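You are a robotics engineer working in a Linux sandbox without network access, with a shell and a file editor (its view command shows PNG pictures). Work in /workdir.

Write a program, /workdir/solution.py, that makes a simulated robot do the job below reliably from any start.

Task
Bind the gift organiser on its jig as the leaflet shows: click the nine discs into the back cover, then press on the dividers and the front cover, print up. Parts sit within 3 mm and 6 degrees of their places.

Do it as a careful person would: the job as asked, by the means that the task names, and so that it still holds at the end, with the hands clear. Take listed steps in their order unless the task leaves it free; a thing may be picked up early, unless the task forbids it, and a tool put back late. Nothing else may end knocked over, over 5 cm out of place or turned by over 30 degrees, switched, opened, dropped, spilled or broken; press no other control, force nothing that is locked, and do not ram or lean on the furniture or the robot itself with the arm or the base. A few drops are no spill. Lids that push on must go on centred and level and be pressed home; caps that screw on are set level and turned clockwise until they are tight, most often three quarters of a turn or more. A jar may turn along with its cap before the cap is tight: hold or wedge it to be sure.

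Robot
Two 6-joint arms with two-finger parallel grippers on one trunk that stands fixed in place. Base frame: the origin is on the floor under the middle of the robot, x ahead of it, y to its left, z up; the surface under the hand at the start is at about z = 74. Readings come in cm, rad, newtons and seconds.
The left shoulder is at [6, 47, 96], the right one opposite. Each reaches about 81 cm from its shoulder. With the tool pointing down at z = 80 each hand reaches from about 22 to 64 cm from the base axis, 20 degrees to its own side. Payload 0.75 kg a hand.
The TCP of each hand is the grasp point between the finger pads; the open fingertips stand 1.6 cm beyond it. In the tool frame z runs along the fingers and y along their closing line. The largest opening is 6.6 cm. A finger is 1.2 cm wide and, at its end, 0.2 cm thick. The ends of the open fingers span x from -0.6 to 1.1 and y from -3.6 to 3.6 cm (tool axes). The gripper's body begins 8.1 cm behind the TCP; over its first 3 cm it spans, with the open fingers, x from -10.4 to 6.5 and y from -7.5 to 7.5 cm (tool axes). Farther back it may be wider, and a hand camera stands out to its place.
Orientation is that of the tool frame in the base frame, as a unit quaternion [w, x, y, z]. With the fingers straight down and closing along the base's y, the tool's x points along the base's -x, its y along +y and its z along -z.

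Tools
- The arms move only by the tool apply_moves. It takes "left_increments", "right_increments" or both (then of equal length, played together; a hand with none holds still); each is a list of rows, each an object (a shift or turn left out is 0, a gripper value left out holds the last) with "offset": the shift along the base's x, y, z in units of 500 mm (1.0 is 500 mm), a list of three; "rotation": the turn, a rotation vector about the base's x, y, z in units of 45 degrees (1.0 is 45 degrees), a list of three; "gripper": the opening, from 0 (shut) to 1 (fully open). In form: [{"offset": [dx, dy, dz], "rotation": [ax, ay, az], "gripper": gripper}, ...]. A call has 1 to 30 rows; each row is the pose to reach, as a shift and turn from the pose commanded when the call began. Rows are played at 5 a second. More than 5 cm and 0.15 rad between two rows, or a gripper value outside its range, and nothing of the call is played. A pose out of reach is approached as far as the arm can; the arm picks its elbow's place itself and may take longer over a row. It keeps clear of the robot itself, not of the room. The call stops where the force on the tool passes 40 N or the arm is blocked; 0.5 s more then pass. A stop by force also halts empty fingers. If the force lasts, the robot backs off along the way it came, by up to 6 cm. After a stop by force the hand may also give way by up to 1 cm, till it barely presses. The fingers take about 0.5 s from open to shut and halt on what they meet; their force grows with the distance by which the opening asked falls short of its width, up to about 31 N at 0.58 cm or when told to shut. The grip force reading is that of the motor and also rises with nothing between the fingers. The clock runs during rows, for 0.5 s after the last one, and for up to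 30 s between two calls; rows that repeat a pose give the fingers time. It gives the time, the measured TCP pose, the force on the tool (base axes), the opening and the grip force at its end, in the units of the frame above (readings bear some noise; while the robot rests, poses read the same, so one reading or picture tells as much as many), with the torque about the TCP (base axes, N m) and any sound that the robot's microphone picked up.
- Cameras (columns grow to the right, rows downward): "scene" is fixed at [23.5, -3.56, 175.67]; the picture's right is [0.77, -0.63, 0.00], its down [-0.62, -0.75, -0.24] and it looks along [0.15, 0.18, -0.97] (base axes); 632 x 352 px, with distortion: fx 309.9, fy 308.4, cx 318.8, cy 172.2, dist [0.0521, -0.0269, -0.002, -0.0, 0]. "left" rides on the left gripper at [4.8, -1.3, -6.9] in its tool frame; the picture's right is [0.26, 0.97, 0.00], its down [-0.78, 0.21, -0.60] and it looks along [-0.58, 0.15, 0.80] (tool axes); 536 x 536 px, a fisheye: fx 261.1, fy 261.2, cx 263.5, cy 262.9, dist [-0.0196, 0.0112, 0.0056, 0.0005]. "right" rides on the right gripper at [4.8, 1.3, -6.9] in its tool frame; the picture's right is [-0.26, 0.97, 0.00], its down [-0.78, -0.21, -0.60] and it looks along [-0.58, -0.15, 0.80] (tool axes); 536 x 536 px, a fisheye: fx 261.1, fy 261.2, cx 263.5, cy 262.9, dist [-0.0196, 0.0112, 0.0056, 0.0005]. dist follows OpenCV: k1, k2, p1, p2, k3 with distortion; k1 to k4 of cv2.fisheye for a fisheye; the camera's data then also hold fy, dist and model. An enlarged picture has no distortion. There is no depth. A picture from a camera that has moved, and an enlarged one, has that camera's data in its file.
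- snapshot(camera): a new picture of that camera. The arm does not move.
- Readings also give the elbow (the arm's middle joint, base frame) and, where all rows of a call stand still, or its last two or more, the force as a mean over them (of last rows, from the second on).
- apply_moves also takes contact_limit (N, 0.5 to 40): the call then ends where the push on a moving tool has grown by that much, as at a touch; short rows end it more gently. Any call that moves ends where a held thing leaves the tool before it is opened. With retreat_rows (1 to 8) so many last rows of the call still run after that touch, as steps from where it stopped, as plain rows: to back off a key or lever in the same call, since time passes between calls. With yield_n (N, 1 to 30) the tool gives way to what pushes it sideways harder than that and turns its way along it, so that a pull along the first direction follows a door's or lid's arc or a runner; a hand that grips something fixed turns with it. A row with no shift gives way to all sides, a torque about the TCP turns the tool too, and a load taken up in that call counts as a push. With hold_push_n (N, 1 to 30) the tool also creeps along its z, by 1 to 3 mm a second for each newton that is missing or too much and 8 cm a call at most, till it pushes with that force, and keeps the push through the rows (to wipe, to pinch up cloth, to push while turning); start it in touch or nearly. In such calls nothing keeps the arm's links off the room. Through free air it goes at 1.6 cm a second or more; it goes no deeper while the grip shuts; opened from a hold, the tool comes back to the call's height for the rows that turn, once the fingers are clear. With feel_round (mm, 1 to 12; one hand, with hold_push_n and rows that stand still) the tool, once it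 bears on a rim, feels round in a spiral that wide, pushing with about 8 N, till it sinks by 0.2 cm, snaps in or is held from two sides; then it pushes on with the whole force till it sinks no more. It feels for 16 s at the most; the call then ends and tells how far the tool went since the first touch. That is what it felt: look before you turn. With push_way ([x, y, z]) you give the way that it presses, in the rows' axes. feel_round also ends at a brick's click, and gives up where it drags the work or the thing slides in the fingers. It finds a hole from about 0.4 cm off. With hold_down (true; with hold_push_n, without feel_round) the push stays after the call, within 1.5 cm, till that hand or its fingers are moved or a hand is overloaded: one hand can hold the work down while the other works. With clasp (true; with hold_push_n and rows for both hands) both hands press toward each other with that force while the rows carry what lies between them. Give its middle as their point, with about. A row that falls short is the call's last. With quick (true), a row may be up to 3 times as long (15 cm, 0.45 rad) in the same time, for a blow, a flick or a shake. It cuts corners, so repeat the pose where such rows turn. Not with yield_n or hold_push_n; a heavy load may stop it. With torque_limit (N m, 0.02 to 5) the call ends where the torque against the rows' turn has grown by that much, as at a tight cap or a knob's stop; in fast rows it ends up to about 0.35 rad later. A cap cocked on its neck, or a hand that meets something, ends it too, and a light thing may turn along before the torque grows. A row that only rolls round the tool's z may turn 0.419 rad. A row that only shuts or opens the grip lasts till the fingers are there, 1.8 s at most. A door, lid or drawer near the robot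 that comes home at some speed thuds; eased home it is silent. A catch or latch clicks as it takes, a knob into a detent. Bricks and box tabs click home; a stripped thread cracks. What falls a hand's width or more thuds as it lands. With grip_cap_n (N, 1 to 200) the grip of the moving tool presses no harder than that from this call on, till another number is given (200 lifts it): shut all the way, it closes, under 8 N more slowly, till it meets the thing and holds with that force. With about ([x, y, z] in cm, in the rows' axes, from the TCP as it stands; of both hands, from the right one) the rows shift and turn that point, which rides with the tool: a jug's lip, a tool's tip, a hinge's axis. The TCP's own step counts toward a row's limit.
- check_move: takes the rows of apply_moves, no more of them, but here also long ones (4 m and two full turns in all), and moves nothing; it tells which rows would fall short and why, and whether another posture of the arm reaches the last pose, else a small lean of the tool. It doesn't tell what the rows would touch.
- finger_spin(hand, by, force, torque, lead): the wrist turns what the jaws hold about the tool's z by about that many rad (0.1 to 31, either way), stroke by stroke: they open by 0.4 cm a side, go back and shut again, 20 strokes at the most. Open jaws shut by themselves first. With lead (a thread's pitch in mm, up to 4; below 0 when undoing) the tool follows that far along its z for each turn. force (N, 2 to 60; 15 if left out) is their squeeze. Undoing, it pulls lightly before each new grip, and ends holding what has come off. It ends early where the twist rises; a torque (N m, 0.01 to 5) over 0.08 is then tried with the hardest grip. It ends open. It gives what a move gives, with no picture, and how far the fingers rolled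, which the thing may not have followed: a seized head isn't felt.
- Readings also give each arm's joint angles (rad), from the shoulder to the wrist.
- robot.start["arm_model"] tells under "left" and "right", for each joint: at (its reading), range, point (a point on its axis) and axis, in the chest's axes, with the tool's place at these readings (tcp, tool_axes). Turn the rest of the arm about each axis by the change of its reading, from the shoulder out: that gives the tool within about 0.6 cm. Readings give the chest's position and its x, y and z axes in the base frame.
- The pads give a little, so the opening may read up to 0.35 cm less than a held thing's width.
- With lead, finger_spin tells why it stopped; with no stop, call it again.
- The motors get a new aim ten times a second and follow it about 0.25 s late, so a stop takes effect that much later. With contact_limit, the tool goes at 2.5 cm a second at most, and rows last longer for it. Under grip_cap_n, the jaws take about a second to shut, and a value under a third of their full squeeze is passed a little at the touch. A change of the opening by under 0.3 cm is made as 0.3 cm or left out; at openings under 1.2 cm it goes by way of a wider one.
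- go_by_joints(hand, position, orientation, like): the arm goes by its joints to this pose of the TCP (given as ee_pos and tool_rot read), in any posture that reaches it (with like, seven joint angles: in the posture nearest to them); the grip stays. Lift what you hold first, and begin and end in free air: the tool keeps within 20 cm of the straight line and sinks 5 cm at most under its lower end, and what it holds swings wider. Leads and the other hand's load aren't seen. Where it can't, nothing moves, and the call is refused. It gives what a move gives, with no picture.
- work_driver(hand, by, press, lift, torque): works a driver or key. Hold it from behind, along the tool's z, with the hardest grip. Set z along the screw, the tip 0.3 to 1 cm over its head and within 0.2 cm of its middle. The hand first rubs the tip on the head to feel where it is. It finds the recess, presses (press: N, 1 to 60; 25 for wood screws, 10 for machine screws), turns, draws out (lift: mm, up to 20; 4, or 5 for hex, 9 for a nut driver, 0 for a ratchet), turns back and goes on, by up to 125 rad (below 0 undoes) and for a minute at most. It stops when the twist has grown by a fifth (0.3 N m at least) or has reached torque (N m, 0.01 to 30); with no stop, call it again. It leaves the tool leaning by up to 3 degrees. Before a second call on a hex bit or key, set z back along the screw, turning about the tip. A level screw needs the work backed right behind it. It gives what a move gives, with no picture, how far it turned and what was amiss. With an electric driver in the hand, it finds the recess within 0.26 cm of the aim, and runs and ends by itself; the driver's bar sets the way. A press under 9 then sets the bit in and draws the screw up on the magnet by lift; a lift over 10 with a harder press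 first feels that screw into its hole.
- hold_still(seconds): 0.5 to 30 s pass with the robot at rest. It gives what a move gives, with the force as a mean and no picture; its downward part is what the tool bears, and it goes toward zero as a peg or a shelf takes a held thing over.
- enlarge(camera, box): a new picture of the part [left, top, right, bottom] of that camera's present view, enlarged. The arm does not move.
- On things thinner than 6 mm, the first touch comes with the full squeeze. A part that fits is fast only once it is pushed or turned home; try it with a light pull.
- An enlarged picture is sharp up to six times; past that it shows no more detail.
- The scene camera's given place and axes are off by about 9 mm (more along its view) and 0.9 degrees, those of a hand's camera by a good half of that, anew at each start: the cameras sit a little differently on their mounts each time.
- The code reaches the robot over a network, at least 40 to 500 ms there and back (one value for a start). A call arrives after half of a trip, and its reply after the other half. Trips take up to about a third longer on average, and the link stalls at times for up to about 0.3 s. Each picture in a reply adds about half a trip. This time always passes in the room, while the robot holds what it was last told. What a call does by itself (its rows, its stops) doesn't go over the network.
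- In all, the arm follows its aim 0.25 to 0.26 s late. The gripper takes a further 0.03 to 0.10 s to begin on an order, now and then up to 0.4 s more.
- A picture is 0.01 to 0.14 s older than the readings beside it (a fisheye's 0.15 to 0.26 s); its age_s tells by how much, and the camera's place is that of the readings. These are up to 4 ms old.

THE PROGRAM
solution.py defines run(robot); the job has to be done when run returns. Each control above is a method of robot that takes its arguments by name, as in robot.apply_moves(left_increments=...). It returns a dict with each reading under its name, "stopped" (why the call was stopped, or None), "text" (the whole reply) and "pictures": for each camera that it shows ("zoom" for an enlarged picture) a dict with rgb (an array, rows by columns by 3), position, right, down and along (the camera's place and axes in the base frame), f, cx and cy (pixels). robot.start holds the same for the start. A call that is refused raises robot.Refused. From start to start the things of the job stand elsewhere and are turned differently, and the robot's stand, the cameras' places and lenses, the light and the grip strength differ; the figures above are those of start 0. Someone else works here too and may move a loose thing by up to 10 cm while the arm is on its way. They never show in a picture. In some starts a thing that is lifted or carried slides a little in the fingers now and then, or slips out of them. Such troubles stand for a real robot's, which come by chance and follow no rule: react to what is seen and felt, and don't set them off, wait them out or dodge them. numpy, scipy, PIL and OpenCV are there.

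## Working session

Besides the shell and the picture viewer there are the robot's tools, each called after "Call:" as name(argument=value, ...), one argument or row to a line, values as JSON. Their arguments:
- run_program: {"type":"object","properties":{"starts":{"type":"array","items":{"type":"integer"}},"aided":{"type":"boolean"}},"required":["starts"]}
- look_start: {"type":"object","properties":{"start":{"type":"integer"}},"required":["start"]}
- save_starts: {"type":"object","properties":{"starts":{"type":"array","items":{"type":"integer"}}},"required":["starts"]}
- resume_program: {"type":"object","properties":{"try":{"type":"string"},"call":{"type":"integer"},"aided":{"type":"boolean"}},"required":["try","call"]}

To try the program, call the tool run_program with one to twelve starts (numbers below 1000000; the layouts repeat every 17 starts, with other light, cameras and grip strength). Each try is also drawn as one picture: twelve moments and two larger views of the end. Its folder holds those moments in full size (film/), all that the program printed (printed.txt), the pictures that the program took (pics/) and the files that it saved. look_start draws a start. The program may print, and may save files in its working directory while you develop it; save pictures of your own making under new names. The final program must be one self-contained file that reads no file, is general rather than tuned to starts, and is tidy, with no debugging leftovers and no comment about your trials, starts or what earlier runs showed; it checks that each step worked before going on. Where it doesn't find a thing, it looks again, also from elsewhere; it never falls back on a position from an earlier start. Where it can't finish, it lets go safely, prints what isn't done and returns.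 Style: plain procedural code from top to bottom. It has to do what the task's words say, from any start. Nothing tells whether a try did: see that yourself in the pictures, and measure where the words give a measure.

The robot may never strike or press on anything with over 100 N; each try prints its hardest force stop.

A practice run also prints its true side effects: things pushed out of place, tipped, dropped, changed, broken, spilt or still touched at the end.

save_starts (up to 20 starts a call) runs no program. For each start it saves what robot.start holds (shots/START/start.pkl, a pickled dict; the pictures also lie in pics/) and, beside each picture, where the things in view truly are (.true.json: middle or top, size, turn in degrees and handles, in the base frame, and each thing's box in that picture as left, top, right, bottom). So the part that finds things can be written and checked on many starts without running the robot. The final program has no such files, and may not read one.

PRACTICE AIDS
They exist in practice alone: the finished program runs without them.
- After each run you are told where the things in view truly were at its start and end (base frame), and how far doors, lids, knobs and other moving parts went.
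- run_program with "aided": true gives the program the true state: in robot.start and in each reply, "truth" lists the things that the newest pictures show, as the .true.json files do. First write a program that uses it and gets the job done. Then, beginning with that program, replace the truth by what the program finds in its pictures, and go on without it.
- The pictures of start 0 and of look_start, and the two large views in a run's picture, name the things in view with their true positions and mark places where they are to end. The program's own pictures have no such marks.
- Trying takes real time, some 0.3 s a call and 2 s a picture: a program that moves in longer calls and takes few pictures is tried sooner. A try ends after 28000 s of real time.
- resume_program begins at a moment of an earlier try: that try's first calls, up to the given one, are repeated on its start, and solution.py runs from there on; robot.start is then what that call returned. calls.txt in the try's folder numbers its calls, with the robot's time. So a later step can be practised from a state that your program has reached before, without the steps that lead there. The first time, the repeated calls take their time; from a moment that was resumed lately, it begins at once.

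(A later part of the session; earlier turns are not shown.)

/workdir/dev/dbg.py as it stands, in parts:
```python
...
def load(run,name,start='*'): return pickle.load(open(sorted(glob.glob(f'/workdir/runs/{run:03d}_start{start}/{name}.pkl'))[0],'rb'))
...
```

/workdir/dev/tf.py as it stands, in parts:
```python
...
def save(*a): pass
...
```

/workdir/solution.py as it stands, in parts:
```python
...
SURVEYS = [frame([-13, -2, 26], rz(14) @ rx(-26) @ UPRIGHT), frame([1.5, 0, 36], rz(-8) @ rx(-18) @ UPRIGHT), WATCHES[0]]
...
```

```bash
cd /workdir; python3 - <<'E'
import glob
from PIL import Image, ImageDraw
W,H=474,264
m=Image.new('RGB',(W*3,H*4))
for i,s in enumerate(range(224,236)):
    f=sorted(glob.glob(f'runs/055_start{s}/film/*.png'))[-1]
    im=Image.open(f).convert('RGB').resize((W,H))
    ImageDraw.Draw(im).text((4,4),str(s),fill=(255,255,0))
    m.paste(im,((i%3)*W,(i//3)*H))
m.save('/tmp/ends.png')
E
for s in $(seq 224 235); do echo "$s: $(cut -d' ' -f4- runs/055_start$s/calls.txt | sort | uniq -c | sort -rn | tr '\n' ';' | cut -c1-400)"; done; ls runs/055_start224/pics | wc -l; ls runs/055_start224/pics | head -8; cat dev/fallen.py | head -150
```

```text
224:     536 apply_moves;    132 snapshot;      1 enlarge;
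225:     480 apply_moves;    134 snapshot;      1 enlarge;
226:     405 apply_moves;    119 snapshot;      1 enlarge;
227:     467 apply_moves;    124 snapshot;      1 enlarge;
228:     473 apply_moves;    127 snapshot;      1 enlarge;
229:     446 apply_moves;    118 snapshot;      1 enlarge;
230:     455 apply_moves;    125 snapshot;      1 enlarge;
231:     434 apply_moves;    117 snapshot;      1 enlarge;
232:     449 apply_moves;    125 snapshot;      1 enlarge;
233:     394 apply_moves;    121 snapshot;      1 enlarge;
234:     453 apply_moves;    123 snapshot;      1 enlarge;
235:     511 apply_moves;    133 snapshot;      1 enlarge;
272
000_left.json
000_left.png
000_right.json
000_right.png
000_scene.json
000_scene.png
003_right.json
003_right.png


# ---------------------------------------------------------------- finding a sheet that has slipped from the fingers

SURVEYS = [frame([-13, -2, 26], rz(14) @ rx(-26) @ UPRIGHT), frame([1.5, 0, 36], rz(-8) @ rx(-18) @ UPRIGHT), WATCHES[0]]
LIT = {'green': [(74, 108, 62), (52, 64, 29)], 'yellow': [(211, 158, 47)], 'pink': [(221, 132, 117)],
       'purple': [(108, 55, 77), (94, 48, 57)], 'blue': [(74, 100, 127), (70, 79, 94)], 'floral': []}
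BACKGROUND = [(182, 167, 148), (204, 162, 107), (200, 165, 135), (60, 55, 48), (170, 55, 45)]


def covers(name, points, margin=0):
    """Which of these points in a sheet's plane lie on it."""
    half, width = sheet_size(name)
    x, y = points[:, 0], points[:, 1]
    on_tab = (np.abs(x - tab_start(name) - 2.3) < 2.3 + margin) & (name != 'floral')
    return (np.abs(x) < half + margin) & (y < margin) & (y > -width - on_tab - margin)


def sheet_maps(pic, name):
    """For each pixel: how like this divider it looks (-1 to 1), and how deep in the sorter another sheet stands there."""
    shades = np.log(cv2.GaussianBlur(np.asarray(pic['rgb'], np.float32), (0, 0), 0.8) + 8) - state['light']

    def distance(tints):
        apart = shades[:, :, None] - np.log(np.array(tints, np.float32) + 8)
        return np.sqrt(3 * apart.var(3) + (0.2 * apart.mean(3)) ** 2).min(2)

    rival, depth = np.minimum(distance(BACKGROUND), 0.4), np.full(shades.shape[:2], 99.0)
    face = lattice(span(12.5, 0.05), span(10, 0.05) - 9.5, [0])
    for slot, other in sorted(state['slots'].items(), reverse=True):
        uv = pixels(pic, carry(pic['eye'] @ in_slot(state['sorter'], slot), face[covers(other, face)]))
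        u, v = np.clip(uv.round().astype(int), 0, len(depth) - 1).T
        depth[v, u], rival[v, u] = slot * SLOT_PITCH, np.minimum(rival, distance(TINTS[other] + LIT[other]))[v, u]
    like = np.tanh((rival - distance(TINTS[name] + LIT[name])) / 0.06)
    return np.dstack([cv2.GaussianBlur(like, (0, 0), 1), depth]).astype(np.float32)


def coverage(views, name, turns, places):
    """For poses of a sheet in the sorter's frame: how much of its colour it would cover in the views, less all else."""
    points = lattice(span(13, 1.0), np.r_[np.arange(-20.25, -15, 0.5), np.arange(-14.5, 1, 1.0)], [0])
    points = points[covers(name, points, 1.2)]
    area = np.where(points[:, 1] < -15, 0.5, 1.0)
    on = covers(name, points) & ~(np.abs(points[:, :2] - (0.5, -9.4)) < (2.1, 5.3)).all(1)
    where = np.einsum('sij,nj->sni', turns, points) + places[:, None]
    total = 0
    for pic, maps in views:
        C = pic['eye'] @ state['sorter']
        uv = pixels(pic, carry(C, where))
        like, depth = np.moveaxis(cv2.remap(maps, uv.astype(np.float32), None, cv2.INTER_NEAREST), -1, 0)
        rays = eye_of(C) - where
        size = np.maximum(np.einsum('sni,si->sn', rays, turns[:, :, 2]), 0) / np.linalg.norm(rays, axis=2) ** 3 * 45 ** 2
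        shown = in_view(pic, uv) & (-where[..., 2] < depth)
        total += (np.where(on, like, -0.5 * np.maximum(like, 0)) * shown * size * area).sum(1)
    return total / len(views)


def search_fallen(views, name, slot):
    """The pose in which a sheet best matches its colour in the views: the best of many tries breed the next ones."""
    rng = np.random.default_rng(0)
    pivot = np.array([0, -14, 0])
    sigma = np.r_[np.radians([14, 5, 9]), 3, 3, 4]
    middle = pivot + [0, -3, -slot * SLOT_PITCH]
    moves = rng.normal(size=(3000, 6)) * sigma
    for n in range(24):
        turns = turn(moves[:, :3])
        scores = coverage(views, name, turns, middle + moves[:, 3:] - turns @ pivot) - 0.3 * ((moves / sigma) ** 2).sum(1)
        best = moves[np.argsort(-scores)[:40]]
        a, b, c = best[rng.integers(len(best), size=(3, 500))]
        moves = np.vstack([best, a + 0.6 * (b - c) + rng.normal(size=a.shape) * sigma * 0.25 * 0.85 ** n])
    return state['sorter'] @ frame(middle + best[0, 3:], turn(best[0, :3])) @ frame(-pivot)


def raised_by(S):
    """How much higher than in a slit the upper corners of a sheet stand, the nearer one first."""
    return carry(S, np.array(CORNERS) + (0, -18, 0))[:, 2] - SORTER_FLOOR - 18


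def in_slit(S):
    return np.abs(raised_by(S)).max() < 1.8 and S[2, 1] < -0.97


def fit_fallen(pics, name):
    """The pose of a divider that stands in or on the sorter, by its colour and then its edges, or None."""
    views = [(pic, sheet_maps(pic, name)) for pic in pics]
    S = search_fallen(views, name, state['drawn'])
    depth = -carry(inv(state['sorter']) @ S, (0, -14, 0))[2]
    for pic, maps in views:
        pic['hidden'] = cv2.dilate(np.uint8(maps[..., 1] < depth - 1.2), np.ones((3, 3))) > 0
    S, on = fit_outline([(pic, pic['eye']) for pic in pics], face_outline(name), S,
                        [10, 4, 4, 1, 1, 1], [4, 3, 2, 2], (0, -16, 0))
    P('fallen', vec(inv(in_slot(state['sorter'], state['drawn'])) @ S), on.sum(1), carry(state['jig'] @ S, (0, -9.5, 0)))  #D
    return S if on.sum(1).mean() > (15 if in_slit(S) else 70) else None


def find_fallen(name):
    """Look from several sides for a sheet that has slipped. Returns its pose if it stands in or on the sorter, or None."""
    slit, T = in_slot(state['sorter'], state['drawn']), tool('right')
    set_grip('right', 1.5)
    go('right', frame(np.r_[T[:2, 3], max(T[2, 3], state['jig'][2, 3] + 36)], T[:3, :3]), rest=0)
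    go('right', as_read('right', for_right(above(slit, 20) @ grip_on(name))))
    pics = [pic for pic in (watch(n, SURVEYS) for n in range(len(SURVEYS))) if pic]
    if not pics:
        return None
    if behind_others(slit):
        see_sorter(pics[-1])
    save('fall', (name, {k: v for k, v in state.items() if k not in ('robot', 'reply')}, 'truth' in state['robot'].start and truth(name), [{k: v for k, v in p.items() if k != 'float'} for p in pics], None))  #D
    S = see_sheet(pics[-1], name, slit, [2, 2, 4, 1, 1, 0.5], MIDDLE) if name == 'floral' else fit_fallen(pics, name)
    ptruth(name)  #D
    return S if S is not None and S[2, 1] < -0.6 and -1.8 < carry(S, CORNERS)[:, 2].min() - SORTER_FLOOR < 6.8 else None


def retake_sheet(name, S, attempt):
    """Grip a sheet where it has come down; each further attempt aims a little differently. Returns its pose, or None."""
    jaws = 4.0 if raised_by(S)[0] > 2.5 else 2.1
    if in_slit(S):
        along, _, depth = carry(inv(state['sorter']) @ S, (0, -16, 0))
        free = sorted(set(range(len(ORDER))) - set(state['slots']),
                      key=lambda k: abs(k + depth / SLOT_PITCH) - 0.8 * (k == state['drawn']))
        slot = free[attempt // 3 % len(free)]
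        jaws = jaws_for(slot)
        if behind_others(S):
            S = in_slot(state['sorter'], slot) @ frame([along, 0, 0])
        P('retake in slit', along, depth, slot)  #D
    S = S @ frame([0, 0, (0, 0.3, -0.3)[attempt % 3] * jaws])
    go('right', above(as_read('right', for_right(S) @ grip_on(name) @ frame([0, 0, -7.5])), 5), grip=jaws, rest=0)
    if reach_sheet(name, S, jaws):
        set_grip('right', 0)
    if not holds_sheet() or opening('right') > 0.15:
        back_off(jaws)
        return None
    return S
```

View /tmp/ends.png

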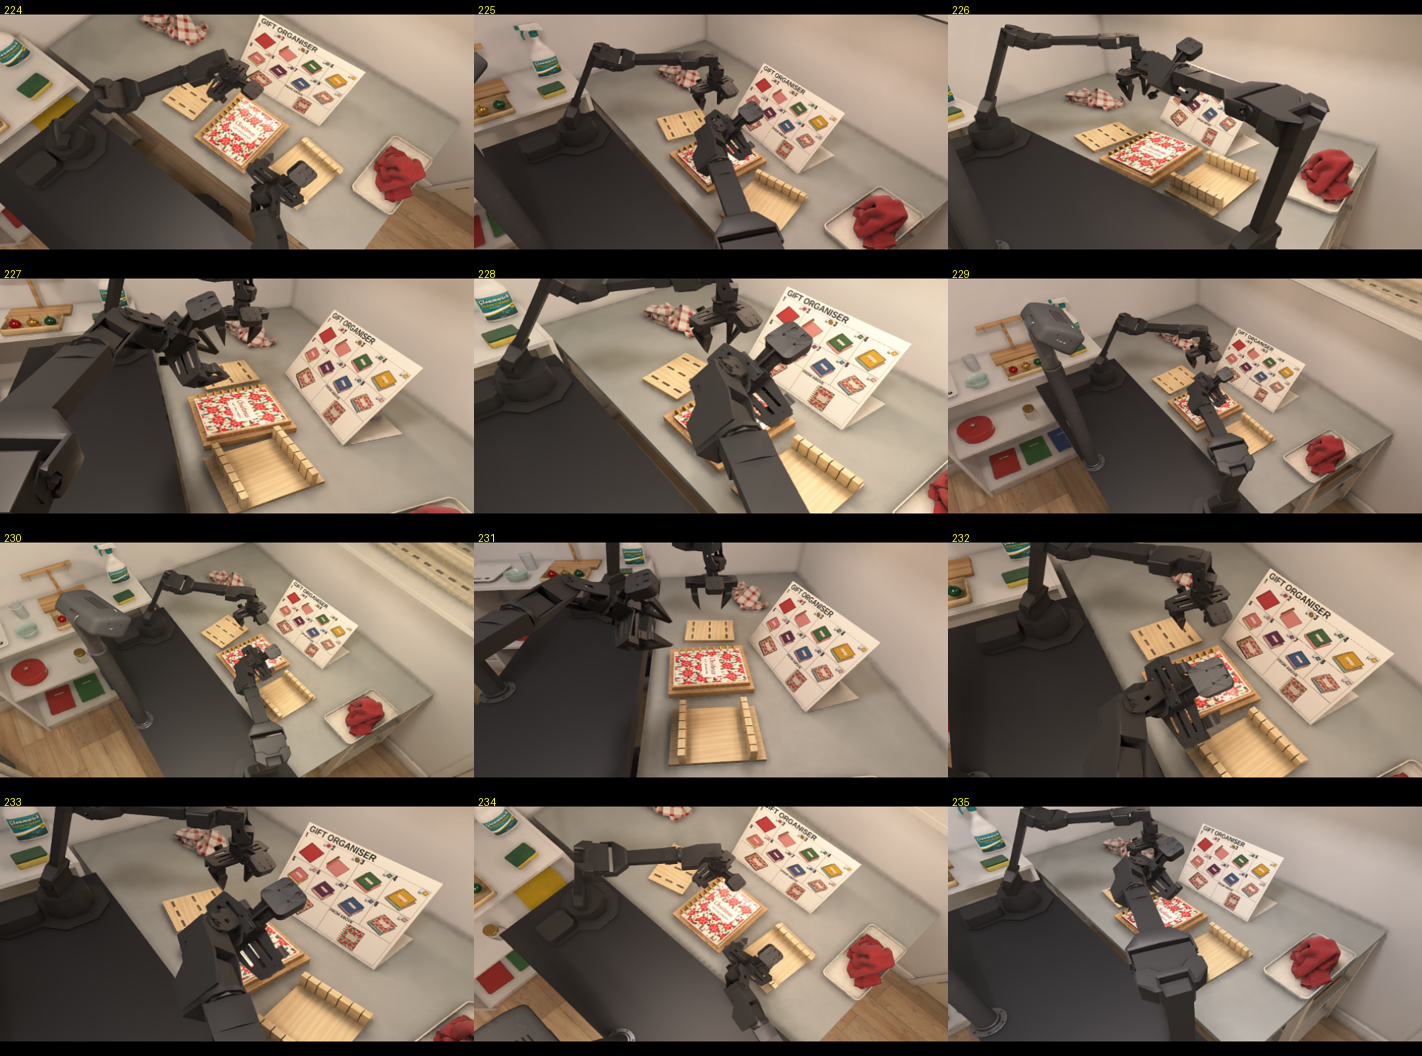

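```bash
cd /workdir; python3 - <<'E'
# find_fallen takes three left pictures in a row from the SURVEYS poses; the second one is 36 cm over the jig -> detect by camera place
import glob, json, numpy as np, re
for s in range(224,236):
    rows=[]
    for f in sorted(glob.glob(f'runs/055_start{s}/pics/*_left.json')):
        d=json.load(open(f))
        rows.append((int(re.search(r'(\d+)_left',f).group(1)), d['position']))
    hi=[(n,np.round(p).astype(int).tolist()) for n,p in rows if p[2]>114 and n>150]
    print(s,len(rows),hi)
E
grep -n "WATCHES *=" -A2 solution.py
```

```text
224 126 []
225 128 []
226 113 []
227 118 [(607, [41, 24, 118])]
228 121 []
229 112 []
230 119 []
231 111 []
232 119 []
233 115 []
234 116 []
235 127 []
879:WATCHES = [frame([1.5, 3, 25], rz(-8) @ rx(-32) @ UPRIGHT), frame([-2, 1, 22], rx(-30) @ UPRIGHT),
880-           frame([5, 1, 22], rz(-16) @ rx(-30) @ UPRIGHT)]
881-STANDING = rx(-90)
```

```bash
cd /workdir; ls runs/055_start227/pics/*.png | awk -F/ '{print $NF}' | tail -42 | tr '\n' ' '; echo; ls runs/055_start224/pics/*.png | awk -F/ '{print $NF}' | tail -50 | tr '\n' ' '; echo; sed -n '/^def lift_sheet/,/^def /p' solution.py; sed -n '/^def bind_sheet/,$p' solution.py | head -150
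```

```text
481_left.png 491_left.png 494_left.png 495_right.png 502_left.png 506_left.png 509_left.png 511_left.png 513_left.png 515_left.png 517_left.png 519_left.png 523_left.png 525_left.png 538_left.png 541_left.png 542_right.png 549_left.png 553_left.png 556_left.png 558_left.png 560_left.png 562_left.png 564_left.png 567_left.png 581_left.png 584_left.png 585_right.png 592_left.png 596_left.png 599_left.png 605_left.png 607_left.png 609_left.png 620_left.png 624_left.png 626_left.png 628_left.png 630_left.png 632_left.png 634_left.png 637_left.png 
439_left.png 441_left.png 444_left.png 446_left.png 458_left.png 461_left.png 462_right.png 468_left.png 472_left.png 475_left.png 477_left.png 480_left.png 482_left.png 484_left.png 486_left.png 489_left.png 491_left.png 506_left.png 509_left.png 510_right.png 517_left.png 521_left.png 525_left.png 527_left.png 529_left.png 531_left.png 533_left.png 536_left.png 552_left.png 563_left.png 576_left.png 586_left.png 600_left.png 611_left.png 625_left.png 635_left.png 649_left.png 661_left.png 675_left.png 687_left.png 690_left.png 691_right.png 698_left.png 702_left.png 705_left.png 707_left.png 709_left.png 711_left.png 713_left.png 716_left.png 
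def lift_sheet(name, S):
    """Draw the gripped sheet up over the others, lean it back a little and look how it hangs. Tells whether it is held."""
    state['grip'] = grip_on(name)
    height = SORTER_FLOOR + (26 if behind_others(S) else 21.5) - S[2, 3]
    lean = turn_of(state['sorter'][:3, :3] @ rx(7) @ S[:3, :3].T)

    def raised(h):
        share = np.clip(0.04 * (h - 5) / max(np.linalg.norm(lean), 0.01), 0, 1)
        return frame(S[:3, 3] + [0, 0, h], turn(share * lean) @ S[:3, :3])

    def pose(h):
        return as_read('right', for_right(raised(h)) @ state['grip'])

    go('right', pose(3), pace=1.0, rest=0)
    if holds_sheet():
        play('right', [gap(tool('right'), pose(h)) for h in np.linspace(3, height, 8)[1:]])
    seen = see_held(name, from_right(truly('right')) @ inv(state['grip']), [3, 3, 3, 0.6, 0.6, 0.6])
    if seen is not None and carry(seen, CORNERS)[:, 2].min() < raised(height)[2, 3] - 2:
        steer(name, seen, raised(height), 1.5)
    return holds_sheet()


# ---------------------------------------------------------------- finding a sheet that has slipped from the fingers

SURVEYS = [frame([-13, -2, 26], rz(14) @ rx(-26) @ UPRIGHT), frame([1.5, 0, 36], rz(-8) @ rx(-18) @ UPRIGHT), WATCHES[0]]
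LIT = {'green': [(74, 108, 62), (52, 64, 29)], 'yellow': [(211, 158, 47)], 'pink': [(221, 132, 117)],
       'purple': [(108, 55, 77), (94, 48, 57)], 'blue': [(74, 100, 127), (70, 79, 94)], 'floral': []}
BACKGROUND = [(182, 167, 148), (204, 162, 107), (200, 165, 135), (60, 55, 48), (170, 55, 45)]


def covers(name, points, margin=0):
def bind_sheet(name):
    """Take a sheet from the sorter, lay it on the discs and press it home. Tells whether it is bound."""
    snaps = state['snaps']
    S = set_on_discs(name) if fetch_sheet(name) else None
    if state['drawn'] is None:
        return False
    S = lay_sheet(name, S) if holds_sheet() else None
    withdraw()
    return state['snaps'] > snaps or press_on(name, S)


# ---------------------------------------------------------------- the job

PARK = frame([32, -38, 110], DOWN)


def prepare():
    """Take the right hand out of the way, and learn its camera and how its fingers feel when empty."""
    go('right', frame(np.r_[tool('right')[:2, 3], PARK[2, 3] - 4], DOWN), grip=6.6)
    for place in ([0, 0, 0], [5, -8, -6], [0, 12, 0]):
        go('right', frame(place) @ PARK)
        if calibrate('right') > 0.8:
            break
    set_grip('right', 0)
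    state['idle'] = state['reply']['right_gripper_force']
    set_grip('right', 6.6)


def work():
    """Do the job step by step. Returns what isn't done, or None."""
    prepare()
    if not find_jig():
        return 'the jig was not found; nothing is bound'
    if not find_holder():
        return 'the disc holder was not found; nothing is bound'
    if not bind_discs():
        return 'only %d of the nine discs clicked in; no sheet is bound' % len(state['seated'])
    for name in ORDER:
        if not bind_sheet(name):
            return 'these sheets are not bound: ' + ', '.join(ORDER[len(state['bound']):])
        state['bound'].append(name)
    return None


def clear_hands():
    """Set down whatever is still held, and lift the hands clear of the work."""
    if state['drawn'] is not None and holds_sheet():
        go('right', above(tool('right'), max(0, state['jig'][2, 3] + 38 - tool('right')[2, 3])))
        if carry_sheet():
            lay_sheet(ORDER[len(state['bound'])], None)
        withdraw()
    if holds_disc():
        go('left', above(tool('left'), 4))
        touch_down(frame([0, -8, 1.5]), 0)
        lean_on('left', 7, 0.3)
        set_grip('left', 2.2)
    T = tool('left')
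    go('left', frame(np.r_[T[:2, 3], max(T[2, 3], 100)], T[:3, :3]))
    set_grip('left', 6.6)


def run(robot):
    begin(robot)
    try:
        undone = work()
    except robot.Refused as refusal:
        undone = 'a move was refused (%s); %d of nine discs and %d of six sheets are bound' % (
            refusal, len(state['seated']), len(state['bound']))
    print('Not done: ' + undone if undone else 'Done: nine discs, five dividers and the front cover clicked home.')
    clear_hands()
```

```bash
cd /workdir; python3 - <<'E'
from PIL import Image, ImageDraw
items=[(227,n) for n in (592,596,599,605,607,609,620,624)]+[(224,n) for n in (533,536,552,576,611,649,675,687)]
S=360
m=Image.new('RGB',(S*4,S*4))
for i,(s,n) in enumerate(items):
    im=Image.open(f'runs/055_start{s}/pics/{n}_left.png').convert('RGB').resize((S,S))
    ImageDraw.Draw(im).text((4,4),f'{s} {n}',fill=(255,255,0))
    m.paste(im,((i%4)*S,(i//4)*S))
m.save('/tmp/odd.png')
E
python3 - <<'E'
# per sheet: number of left pictures between the right hand's close looks
import glob,re,os
os.chdir('/workdir')
for s in range(224,236):
    names=sorted((int(os.path.basename(f)[:3]),os.path.basename(f)[4:-4]) for f in glob.glob(f'runs/055_start{s}/pics/*.png'))
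    r=[n for n,c in names if c=='right' and n>100]
    print(s,r,names[-1][0],[b-a for a,b in zip(r,r[1:]+[names[-1][0]])])
E
```

```text
224 [319, 368, 416, 462, 510, 691] 716 [49, 48, 46, 48, 181, 25]
225 [335, 386, 434, 476, 522, 629] 663 [51, 48, 42, 46, 107, 34]
226 [301, 348, 400, 444, 489, 534] 565 [47, 52, 44, 45, 45, 31]
227 [328, 391, 436, 495, 542, 585] 637 [63, 45, 59, 47, 43, 52]
228 [326, 428, 477, 521, 568, 614] 644 [102, 49, 44, 47, 46, 30]
229 [332, 383, 431, 473, 521, 580] 607 [51, 48, 42, 48, 59, 27]
230 [303, 352, 395, 444, 490, 598] 623 [49, 43, 49, 46, 108, 25]
231 [327, 376, 424, 468, 522, 567] 593 [49, 48, 44, 54, 45, 26]
232 [345, 408, 456, 500, 546, 593] 621 [63, 48, 44, 46, 47, 28]
233 [283, 334, 383, 430, 481, 528] 558 [51, 49, 47, 51, 47, 30]
234 [345, 405, 450, 493, 508, 551, 594] 619 [60, 45, 43, 15, 43, 43, 25]
235 [358, 402, 450, 494, 539, 661] 690 [44, 48, 44, 45, 122, 29]
```

View /tmp/odd.png

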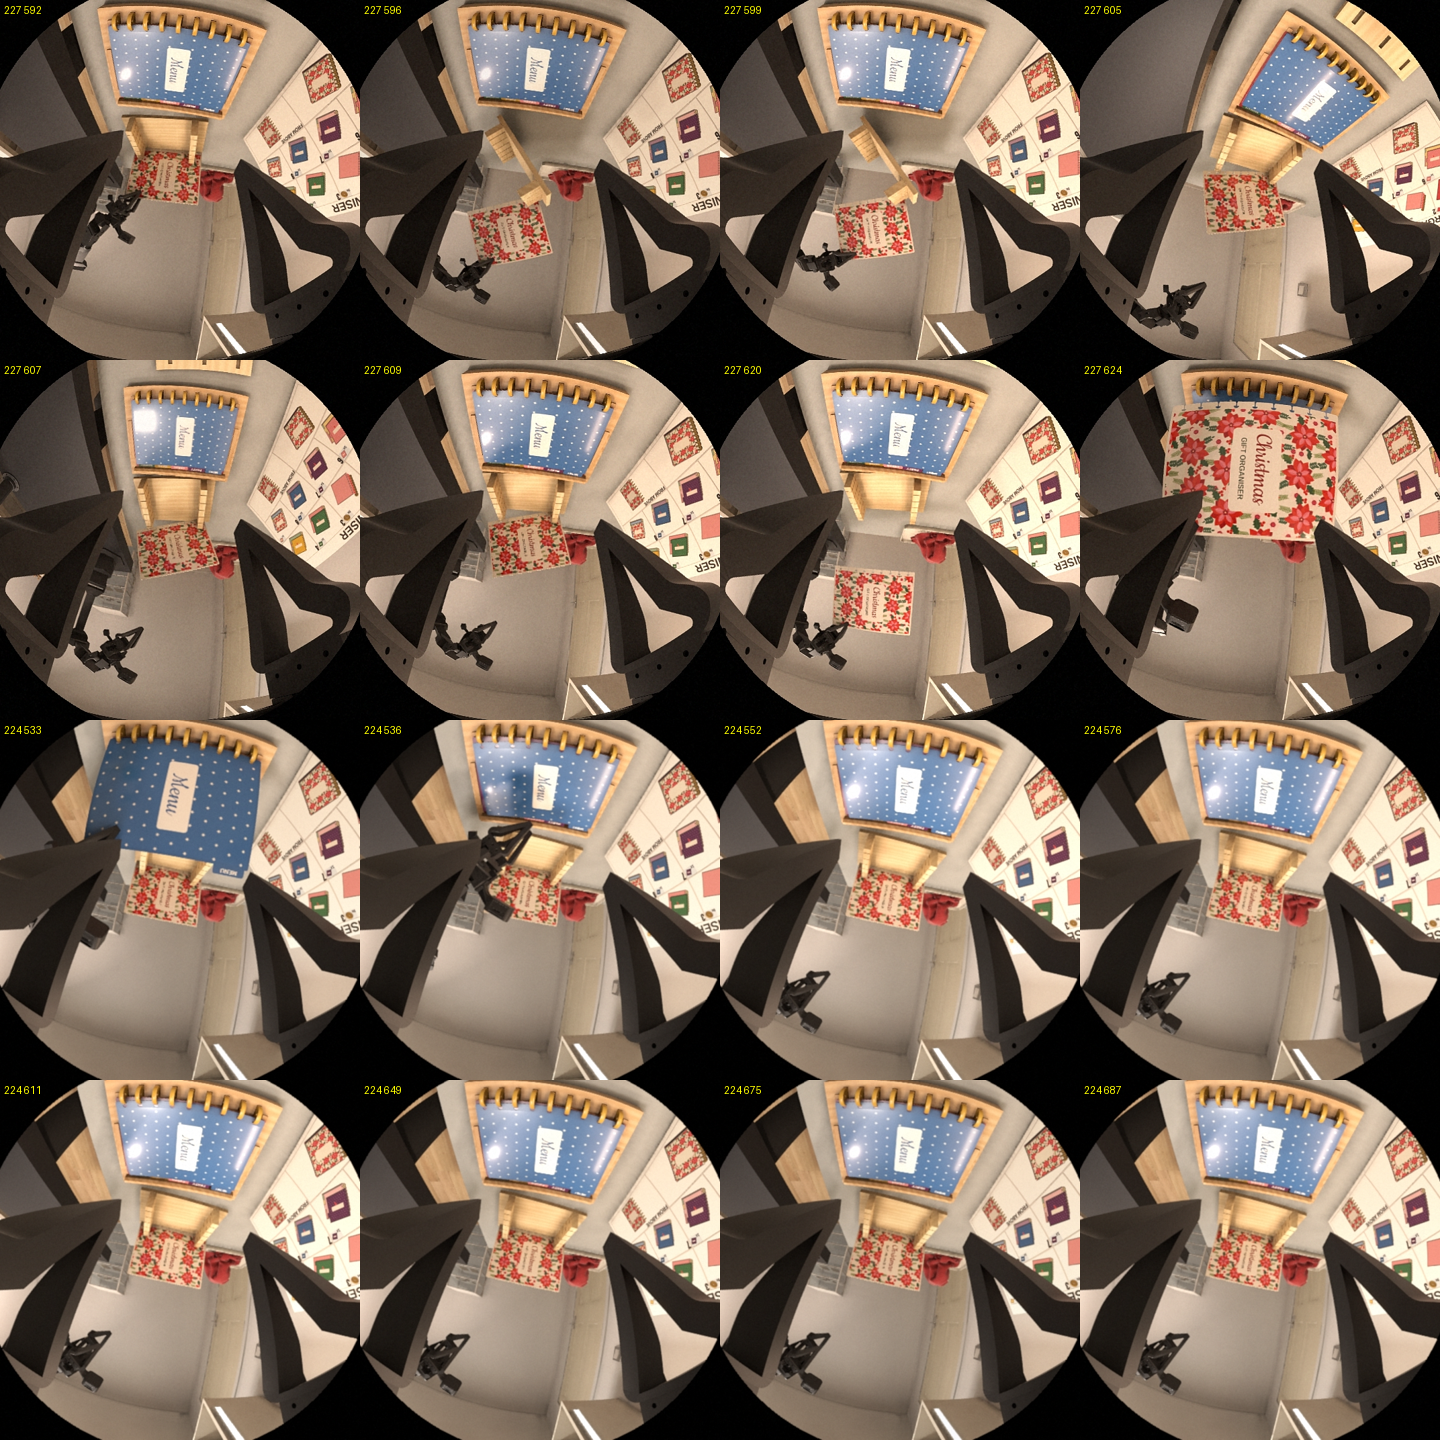

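```bash
cd /workdir; cat dev/lay.py
```

```text
# ---------------------------------------------------------------- laying a sheet on the discs

def stack():
    """The height of the top of what is bound."""
    return 0.12 + 0.2 * len(state['bound'])


def inclined(height):
    return frame([0, SPINE, height], rx(-INCLINE))


def astray(S, goal, points=CORNERS):
    """How far a sheet is off along each axis, at the worst of these points."""
    return np.abs(carry(S, points) - carry(goal, points)).max(0)


def carry_sheet():
    """Carry the held sheet to over the discs. Tells whether it is still held."""
    hover = as_read('right', for_right(inclined(7)) @ state['grip'])
    go('right', frame([hover[0, 3], state['jig'][1, 3] - 22, tool('right')[2, 3] - 1], hover[:3, :3]), rest=0)
    if holds_sheet():
        go('right', hover, rest=2)
    return holds_sheet()


def set_on_discs(name):
    """Lower the held sheet's spine between the discs. Returns its pose, or None."""
    S = see_held(name, inclined(7), [4, 4, 4, 0.8, 0.8, 0.8])
    seat = max(0.9, stack() + 0.15)
    for _ in range(3):
        for height in (4.2, 3.2, 2.9, 2.8, 2.7, 2.7, 2.7):
            if S is None:
                return None
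            if S[2, 3] < 3.5 and (astray(S, inclined(S[2, 3])) < (0.18, 0.35, 0.35)).all():
                break
            S = steer(name, S, inclined(height))
        for height in (1.9, seat + 0.2, seat):
            if S is not None and S[2, 3] > seat + 0.35 and (height > 1.8 or push('right') < 10):
                S = steer(name, S, inclined(height), 0.4)
        if S is None or (S[2, 3] < seat + 0.6 and (astray(S, inclined(S[2, 3])) < (0.5, 0.7, 0.5)).all()):
            return S
        S = steer(name, S, inclined(4.5))
    return None


def let_down(name, S):
    """Open the fingers and let the sheet's free edge ride down the lower one, which keeps steep to clear the sorter.

    The finger slides toward the edge's middle as far as the tab lets it: a sheet borne at a corner slews off the discs.
    It bears the sheet as long as it can, since one that falls far skids away from them."""
    grip = grip_on(name)
    start = tool('right') @ inv(state['grip']) @ grip
    width = sheet_size(name)[1] + (name == ORDER[0])
    slide = np.clip(tab_start(name) + 5.4, 0, 6.5)
    hinge = carry(S, [grip[0, 3], 0, 0])
    steep = np.degrees(np.arctan2(-S[2, 1], S[1, 1]))

    def slope(degrees):
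        return rx(-degrees) @ [0, -1, 0]

    def jaws(u):
        return min(1.0 + 14 * u, 3.8)

    def pose(u):
        lean = steep + (74 - steep) * u
        foot = hinge + u * (np.array([hinge[0], SPINE, stack() + 0.2]) - hinge)
        rests = foot + width * slope(steep + (13 - steep) * u) + [slide * min(u / 0.55, 1), 0, 0]
        on_finger = (width + grip[1, 3] + 1.7) * (1 - u ** 2)
        place = rests + (1.7 - on_finger) * slope(lean) + jaws(u) / 2 * (rx(-lean) @ [0, 0, 1])
        return frame(start[:3, 3] + place - carry(S, grip[:3, 3]), rx(steep - lean) @ start[:3, :3])

    set_grip('right', jaws(0))
    if not np.allclose(state['grip'], grip):
        go('right', start, pace=0.6)
    stages = np.linspace(0, 0.95, 20)[1:]
    play('right', [gap(start, pose(u)) for u in np.r_[stages, stages[-1], stages[-1]]], grip=[jaws(u) for u in stages])
    P('laid', vec(inv(pose(0.95)) @ tool('right')))  #D


def see_sloping(pic, name):
    """The pose of the sheet whose free edge still rests on the finger, or None."""
    spread = [4, 2, 3, 0.4, 0.7, 0.4]
    fits = [fit_sheet(pic, name, above(home(), 0.1) @ frame(axes=rx(-a)), spread, (0, 0, 0)) for a in (0, 12, 20)]
    S, shown = max(fits, key=lambda f: f[1])
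    return S if shown > 0.7 and S[2, 1] < -0.12 else None


def slip_off(name):
    """Draw the finger from under the sheet's edge in short jerks. Returns the pose of the sheet, or None.

    A sheet that clings to the pad and comes along is pushed back and raised a little, which loosens it."""
    for _ in range(7):
        pic = glance()
        S = see_sloping(pic, name)
        if S is None:
            return see_laid(pic, name)
        drawn = min(SPINE - S[1, 3], 1.2)
        P('sloping', vec(S))  #D
        if drawn > 0.15:
            set_grip('right', opening('right') - 2 * drawn)
            go('right', frame([0, 0.2, 0.7]) @ tool('right'), pace=0.4, rest=2)
        if opening('right') < 5.8:
            set_grip('right', opening('right') + 1.4)
        else:
            go('right', frame([0, -0.6, 0.3]) @ tool('right'), pace=0.7, rest=2)
    return None


def withdraw():
    """Take the right hand straight up and then back over the sorter."""
    T, jig = tool('right'), state['jig'][:3, 3]
    go('right', frame(np.r_[T[:2, 3], jig[2] + 29], T[:3, :3]), rest=0)
    go('right', frame(jig + [-10, -31, 33], T[:3, :3]), rest=0, grip=6.6)


# ---------------------------------------------------------------- pressing a sheet home

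def home():
    return frame([0, SPINE, stack() + 0.1])


def see_laid(pic, name):
    """The pose of the sheet that lies loose on the jig, be it near its place or out over the fence, or None."""
    for guess in (above(home(), 0.2), frame([0, -7, 0]) @ home() @ frame(axes=rx(-4))):
        S = see_sheet(pic, name, guess, [3, 1, 2, 0.4, 0.4, 0.15], (0, 0, 0))
        if S is not None:
            break
    if S is not None and (astray(S, home()) < (0.5, 0.5, 0.8)).all() and abs(S[2, 1]) < 0.07:
        S, _ = fit_outline([(pic, pic['eye'])], label_outline(name, 0.1), home(),
                           [0.3, 0.1, 3, 0.5, 0.5, 0.03], [3, 2, 2], start=S)
        P('flat', vec(S))  #D
    return S


def stroke(S, spot, spine):
    """Push a sheet by a point on its face till its spine lies at that y. Two fingers turn one that is askew."""
    yaw = np.arctan2(S[1, 0], S[0, 0])
    way = (carry(frame([-np.clip(S[0, 3] / 2, -0.3, 0.3), spine, 0]), spot) - carry(S, spot)) * [1, 1, 0]
    snaps, level = state['snaps'], np.array([1, 1, 0, 0, 0, 1])
    touch_down(S @ frame(spot), 6.6 if abs(yaw) > (0.09 if spine > SPINE else 0.05) else 0, 12)
    lean_on('left', 6, 0.25)
    goal = frame(tool('left')[:3, 3] + way, turn([0, 0, -yaw]) @ tool('left')[:3, :3])
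    ahead = np.zeros(6)
    for _ in range(4):
        before = tool('left')
        step = gap(before, goal) * level
        if step[:3] @ way < 0.15 * np.linalg.norm(way) or np.linalg.norm(ahead[:3]) > 2.0 or state['snaps'] > snaps:
            break
        if shift('left', step, pace=0.15, rest=2, hold_push_n=3)['stopped']:
            ahead[:] = 0
            break
        ahead += step - gap(before, tool('left')) * level
    shift('left', [0, 0, 7], pace=1.0, lead=-np.r_[np.clip(ahead[:3], -3, 3), np.clip(ahead[3:], -0.1, 0.1)])


def flick(S):
    """Send a sheet between the discs with one quick stroke."""
    spot = (0, -17.5, 0)
    way = (carry(frame([0, SPINE, 0]), spot) - carry(S, spot)) * [1, 1, 0]
    touch_down(S @ frame(spot), 0, 12)
    lean_on('left', 6, 0.25)
    play('left', [np.r_[10 * way / np.linalg.norm(way), 0, 0, 0]] * 2, quick=True)
    shift('left', [0, -1, 7], pace=1.0)


def slide_sheet(S, run_up, vain):
    """Stroke a sheet toward its place, or back from the discs to square it. Returns the way it took.

    A spine that has left the discs may catch on the sheet below; a run-up carries it over.
    vain: the way of a stroke that has just failed to move the sheet, or None."""
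    spine = carry(S, CORNERS)[:, 1]
    square = abs(S[0, 3]) < 0.38 and np.ptp(spine) < 1.8 and spine.max() < 0.1 and S[1, 3] > -4
    between = spine.max() > -1.3
    if square and run_up and S[1, 3] < -2.4 and np.ptp(spine) < 1.1 and vain != 'flick':
        flick(S)
        return 'flick'
    if (vain == 'back' and S[1, 3] > -2.4) or (vain != 'forth' and square and (between or not run_up)):
        stroke(S, (0, -10.5 if between else -16.5, 0), SPINE + 0.3)
        return 'forth'
    stroke(S, (0, max(-12, -15 - S[1, 3]), 0), -3.6 if run_up else -2.8)
    return 'back'


def press_on(name, S):
    """Square the laid sheet with the discs and press it home. Tells whether it clicked."""
    snaps, presses, unseen, way, before = state['snaps'], 0, 0, None, home()
    for attempt in range(36):
        unseen = unseen + 1 if S is None else 0
        if presses == 5 or unseen == 5:
            break
        if S is not None:
            if way != 'press' and astray(S, home(), CORNERS + [MIDDLE])[:2].max() < min(0.2 + 0.015 * attempt, 0.4):
                press_at(S @ frame([1.3, -2.75, 0]))
                way, presses = 'press', presses + 1
            else:
                way = slide_sheet(S, attempt % 10 > 1, way if astray(S, before)[:2].max() < 0.15 else None)
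            before = S
            P('way', way)  #D
            ptruth(name)  #D
            if state['snaps'] > snaps:
                return True
        pic = watch(attempt % len(WATCHES) if S is None else 0)
        S = pic and see_laid(pic, name)
    return False


def fetch_sheet(name):
    """Bring a sheet to over the discs. One that slips out is taken up again. Tells whether the hand holds it."""
    state['drawn'], misses = None, 0
    for _ in range(10):
        if state['drawn'] is None:
            S = take_sheet(name, misses) if find_sorter() else None
        else:
            S = find_fallen(name)
            if S is None:
                return False
            S = retake_sheet(name, S, misses)
        misses = misses + 1 if S is None else 0
        if S is not None and lift_sheet(name, S) and carry_sheet():
            return True
    return False


def lay_sheet(name, S):
    """Let go of the held sheet over the jig. Returns the pose in which it then lies, or None."""
    if S is None:
        S = inclined(2.6)
        go('right', as_read('right', for_right(S) @ state['grip']), rest=2, pace=1.0)
    let_down(name, S)
    return slip_off(name)


def bind_sheet(name):
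    """Take a sheet from the sorter, lay it on the discs and press it home. Tells whether it is bound."""
    P('=====', name, state['reply']['clock'])  #D
    save_state()  #D
    snaps = state['snaps']
    S = set_on_discs(name) if fetch_sheet(name) else None
    if state['drawn'] is None:
        return False
    ptruth(name)  #D
    S = lay_sheet(name, S) if holds_sheet() else None
    withdraw()
    ptruth(name)  #D
    return state['snaps'] > snaps or press_on(name, S)
```

```bash
cd /workdir; sed -n '150,260p' dev/fallen.py; sed -n '/^def reach_sheet/,/^def lift_sheet/p' dev/sheets.py; sed -n '540,565p' runs/055_start227/calls.txt | tr '\n' ';'
```

```text
def reach_sheet(name, S, jaws):
    """Slide the open fingers over the corner of the sheet at S. Tells whether they got there freely."""
    goal = as_read('right', for_right(S) @ grip_on(name))
    if go('right', goal @ frame([0, 0, -7.5]), grip=jaws)['stopped']:
        return False
    for back in (5.5, 3, 1.2, 0):
        stage = goal @ frame([0, 0, -back])
        if go('right', stage, rest=2, pace=1.0)['stopped'] or push('right') > 14:
            return False
        if back > 5:
            trim('right', stage, (0.3, 0.12))
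        P('stage', vec(inv(stage) @ tool('right')))  #D
    return True


def back_off(jaws):
    set_grip('right', jaws)
    go('right', tool('right') @ frame([0, 0, -7.5]), pace=1.5)
    go('right', above(tool('right'), 10))


def take_sheet(name, attempt):
    """Grip a sheet that stands in its slit. Returns its pose, or None."""
    slot = next(k for k, n in state['slots'].items() if n == name)
    peek = as_read('right', for_right(in_slot(state['sorter'], slot)) @ grip_on(name) @ PEEKS[attempt % len(PEEKS)])
    go('right', above(peek, 3), grip=6.6)
    go('right', peek, rest=2)
    S = see_corner(slot) if sorter_stays() else None
    if S is None:
        go('right', above(peek, 10))
        return None
    jaws = jaws_for(slot)
    if reach_sheet(name, S, jaws) and sorter_stays():
        set_grip('right', 0)
    if not holds_sheet():
        back_off(jaws)
        return None
    del state['slots'][slot]
    state['drawn'] = slot
    return S


def see_held(name, guess, spread):
    """The pose of the sheet in the right hand, if need be from other viewpoints, or None.

    Where the sheet has slid in the fingers, their new place on it is noted."""
    for n in range(len(WATCHES)):
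        pic = holds_sheet() and (watch(n) if n else glance())
        S = see_sheet(pic, name, guess, spread, state['grip'][:3, 3]) if pic else None
        if S is not None:
            seen = inv(S) @ from_right(truly('right'))
            slid = gap(state['grip'], seen)
            P('in hand', slid[:3], np.degrees(slid[3:]))  #D
            if np.linalg.norm(slid[:2]) > 1.5 or abs(slid[5]) > 0.1:
                state['grip'] = frame(state['grip'][:3, 3] + slid[:3] * [1, 1, 0],
                                      turn([0, 0, slid[5]]) @ state['grip'][:3, :3])
            return S
    return None


def steer(name, S, goal, pace=1.0):
    """Move the held sheet from S to goal, and measure where it has got to."""
    before = tool('right')
    go('right', for_right(goal) @ inv(for_right(S)) @ before, rest=2, pace=pace)
    return see_held(name, from_right(tool('right') @ inv(before) @ for_right(S)), [1, 1, 1, 0.3, 0.3, 0.3])


def behind_others(S):
    return any(slot * SLOT_PITCH < -(inv(state['sorter']) @ S)[2, 3] for slot in state['slots'])


def lift_sheet(name, S):
540 861.7 s snapshot;541 866.6 s apply_moves;542 866.9 s snapshot;543 872.0 s apply_moves;544 878.0 s apply_moves;545 879.2 s apply_moves;546 882.0 s apply_moves;547 884.5 s apply_moves;548 884.8 s snapshot;549 887.8 s apply_moves;550 888.1 s snapshot;551 890.8 s apply_moves;552 891.1 s snapshot;553 896.0 s apply_moves;554 897.6 s apply_moves;555 899.6 s apply_moves;556 901.0 s apply_moves;557 903.0 s apply_moves;558 904.9 s apply_moves;559 906.5 s apply_moves;560 907.9 s apply_moves;561 909.8 s apply_moves;562 912.0 s apply_moves;563 912.2 s snapshot;564 915.8 s apply_moves;565 918.3 s apply_moves;
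```

```bash
cd /workdir; python3 - <<'E'
import glob,os
from PIL import Image, ImageDraw
dirs=sorted(glob.glob('runs/049_start*')+glob.glob('runs/053_start*')+glob.glob('runs/055_start*'))
S=200
m=Image.new('RGB',(S*8,int(S*1.1)*5))
for i,d in enumerate(dirs):
    names=sorted((int(os.path.basename(f).split('_')[0]),os.path.basename(f).split('_')[1][:-4],f) for f in glob.glob(d+'/pics/*.png'))
    r=[k for k,(n,c,f) in enumerate(names) if c=='right' and n>100]
    if not r or r[-1]+2>=len(names): continue
    im=Image.open(names[r[-1]+2][2]).convert('RGB').crop((130,140,400,437)).resize((S,int(S*1.1)))
    ImageDraw.Draw(im).text((4,4),d[5:],fill=(255,255,0))
    m.paste(im,((i%8)*S,(i//8)*int(S*1.1)))
m.save('/tmp/lifts.png')
E
```

```text
(no output)
```

View /tmp/lifts.png

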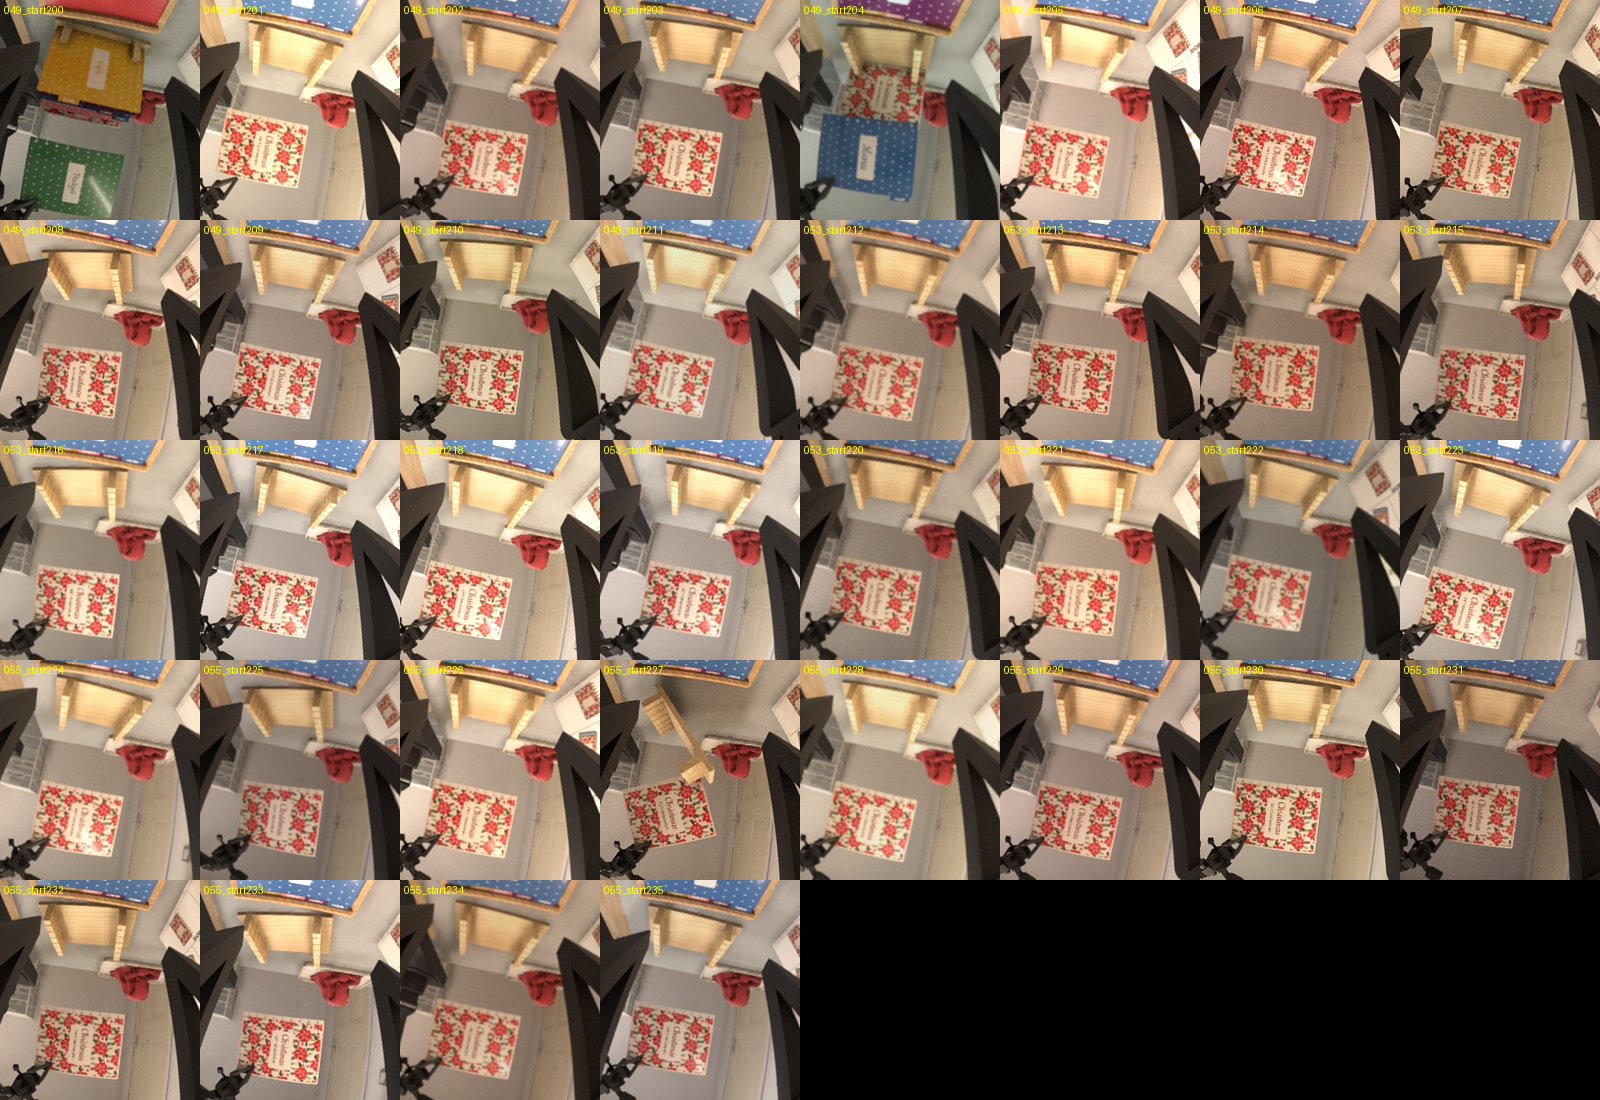

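```bash
cd /workdir; python3 - <<'E'
import glob,os
from PIL import Image, ImageDraw
dirs=sorted(glob.glob('runs/055_start*'))
S=140;H=160
m=Image.new('RGB',(S*12,H*7))
for i,d in enumerate(dirs):
    names=sorted((int(os.path.basename(f).split('_')[0]),os.path.basename(f).split('_')[1][:-4],f) for f in glob.glob(d+'/pics/*.png'))
    r=[k for k,(n,c,f) in enumerate(names) if c=='right' and n>100]
    gaps=[]
    for j,k in enumerate(r):
        im=Image.open(names[k+2][2]).convert('RGB').crop((110,150,400,481)).resize((S,H))
        ImageDraw.Draw(im).text((4,4),d[-3:],fill=(255,255,0))
        m.paste(im,(i*S,j*H))
        gaps.append([names[k+q][0]-names[k][0] for q in range(1,5)])
    print(d[-3:],gaps)
m.save('/tmp/lifts2.png')
E
```

```text
224 [[7, 11, 14, 17], [6, 10, 13, 16], [7, 11, 14, 16], [6, 10, 13, 15], [7, 11, 15, 17], [7, 11, 14, 16]]
225 [[8, 12, 15, 17], [7, 11, 14, 16], [7, 12, 15, 17], [6, 11, 14, 16], [8, 12, 15, 17], [9, 13, 16, 18]]
226 [[7, 12, 15, 17], [9, 13, 16, 18], [6, 11, 14, 16], [7, 11, 14, 16], [7, 11, 14, 16], [8, 12, 15, 17]]
227 [[8, 12, 15, 17], [7, 11, 14, 16], [6, 10, 13, 15], [7, 11, 14, 16], [7, 11, 14, 16], [7, 11, 14, 20]]
228 [[7, 11, 14, 16], [7, 11, 15, 17], [7, 11, 14, 16], [6, 11, 14, 16], [6, 10, 14, 16], [7, 11, 14, 16]]
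229 [[13, 17, 20, 22], [7, 11, 14, 16], [6, 10, 14, 16], [7, 11, 15, 17], [6, 11, 14, 16], [6, 10, 13, 15]]
230 [[7, 11, 14, 16], [6, 10, 13, 16], [8, 12, 15, 17], [6, 10, 13, 16], [6, 10, 14, 16], [7, 11, 14, 16]]
231 [[8, 12, 15, 17], [7, 11, 14, 16], [7, 12, 15, 17], [9, 13, 16, 18], [7, 11, 14, 16], [7, 11, 14, 16]]
232 [[7, 11, 15, 17], [7, 11, 14, 16], [6, 11, 14, 16], [7, 12, 15, 17], [8, 13, 16, 18], [7, 11, 14, 17]]
233 [[7, 11, 14, 17], [7, 11, 14, 16], [7, 11, 14, 16], [6, 11, 15, 17], [7, 11, 14, 16], [7, 11, 14, 16]]
234 [[7, 12, 15, 17], [6, 10, 13, 16], [6, 11, 14, 16], [11, 14, 15, 22], [7, 11, 14, 16], [7, 11, 14, 16], [6, 11, 14, 16]]
235 [[7, 11, 14, 16], [8, 12, 15, 17], [6, 10, 13, 15], [7, 11, 15, 17], [8, 12, 15, 18], [6, 10, 13, 15]]
```

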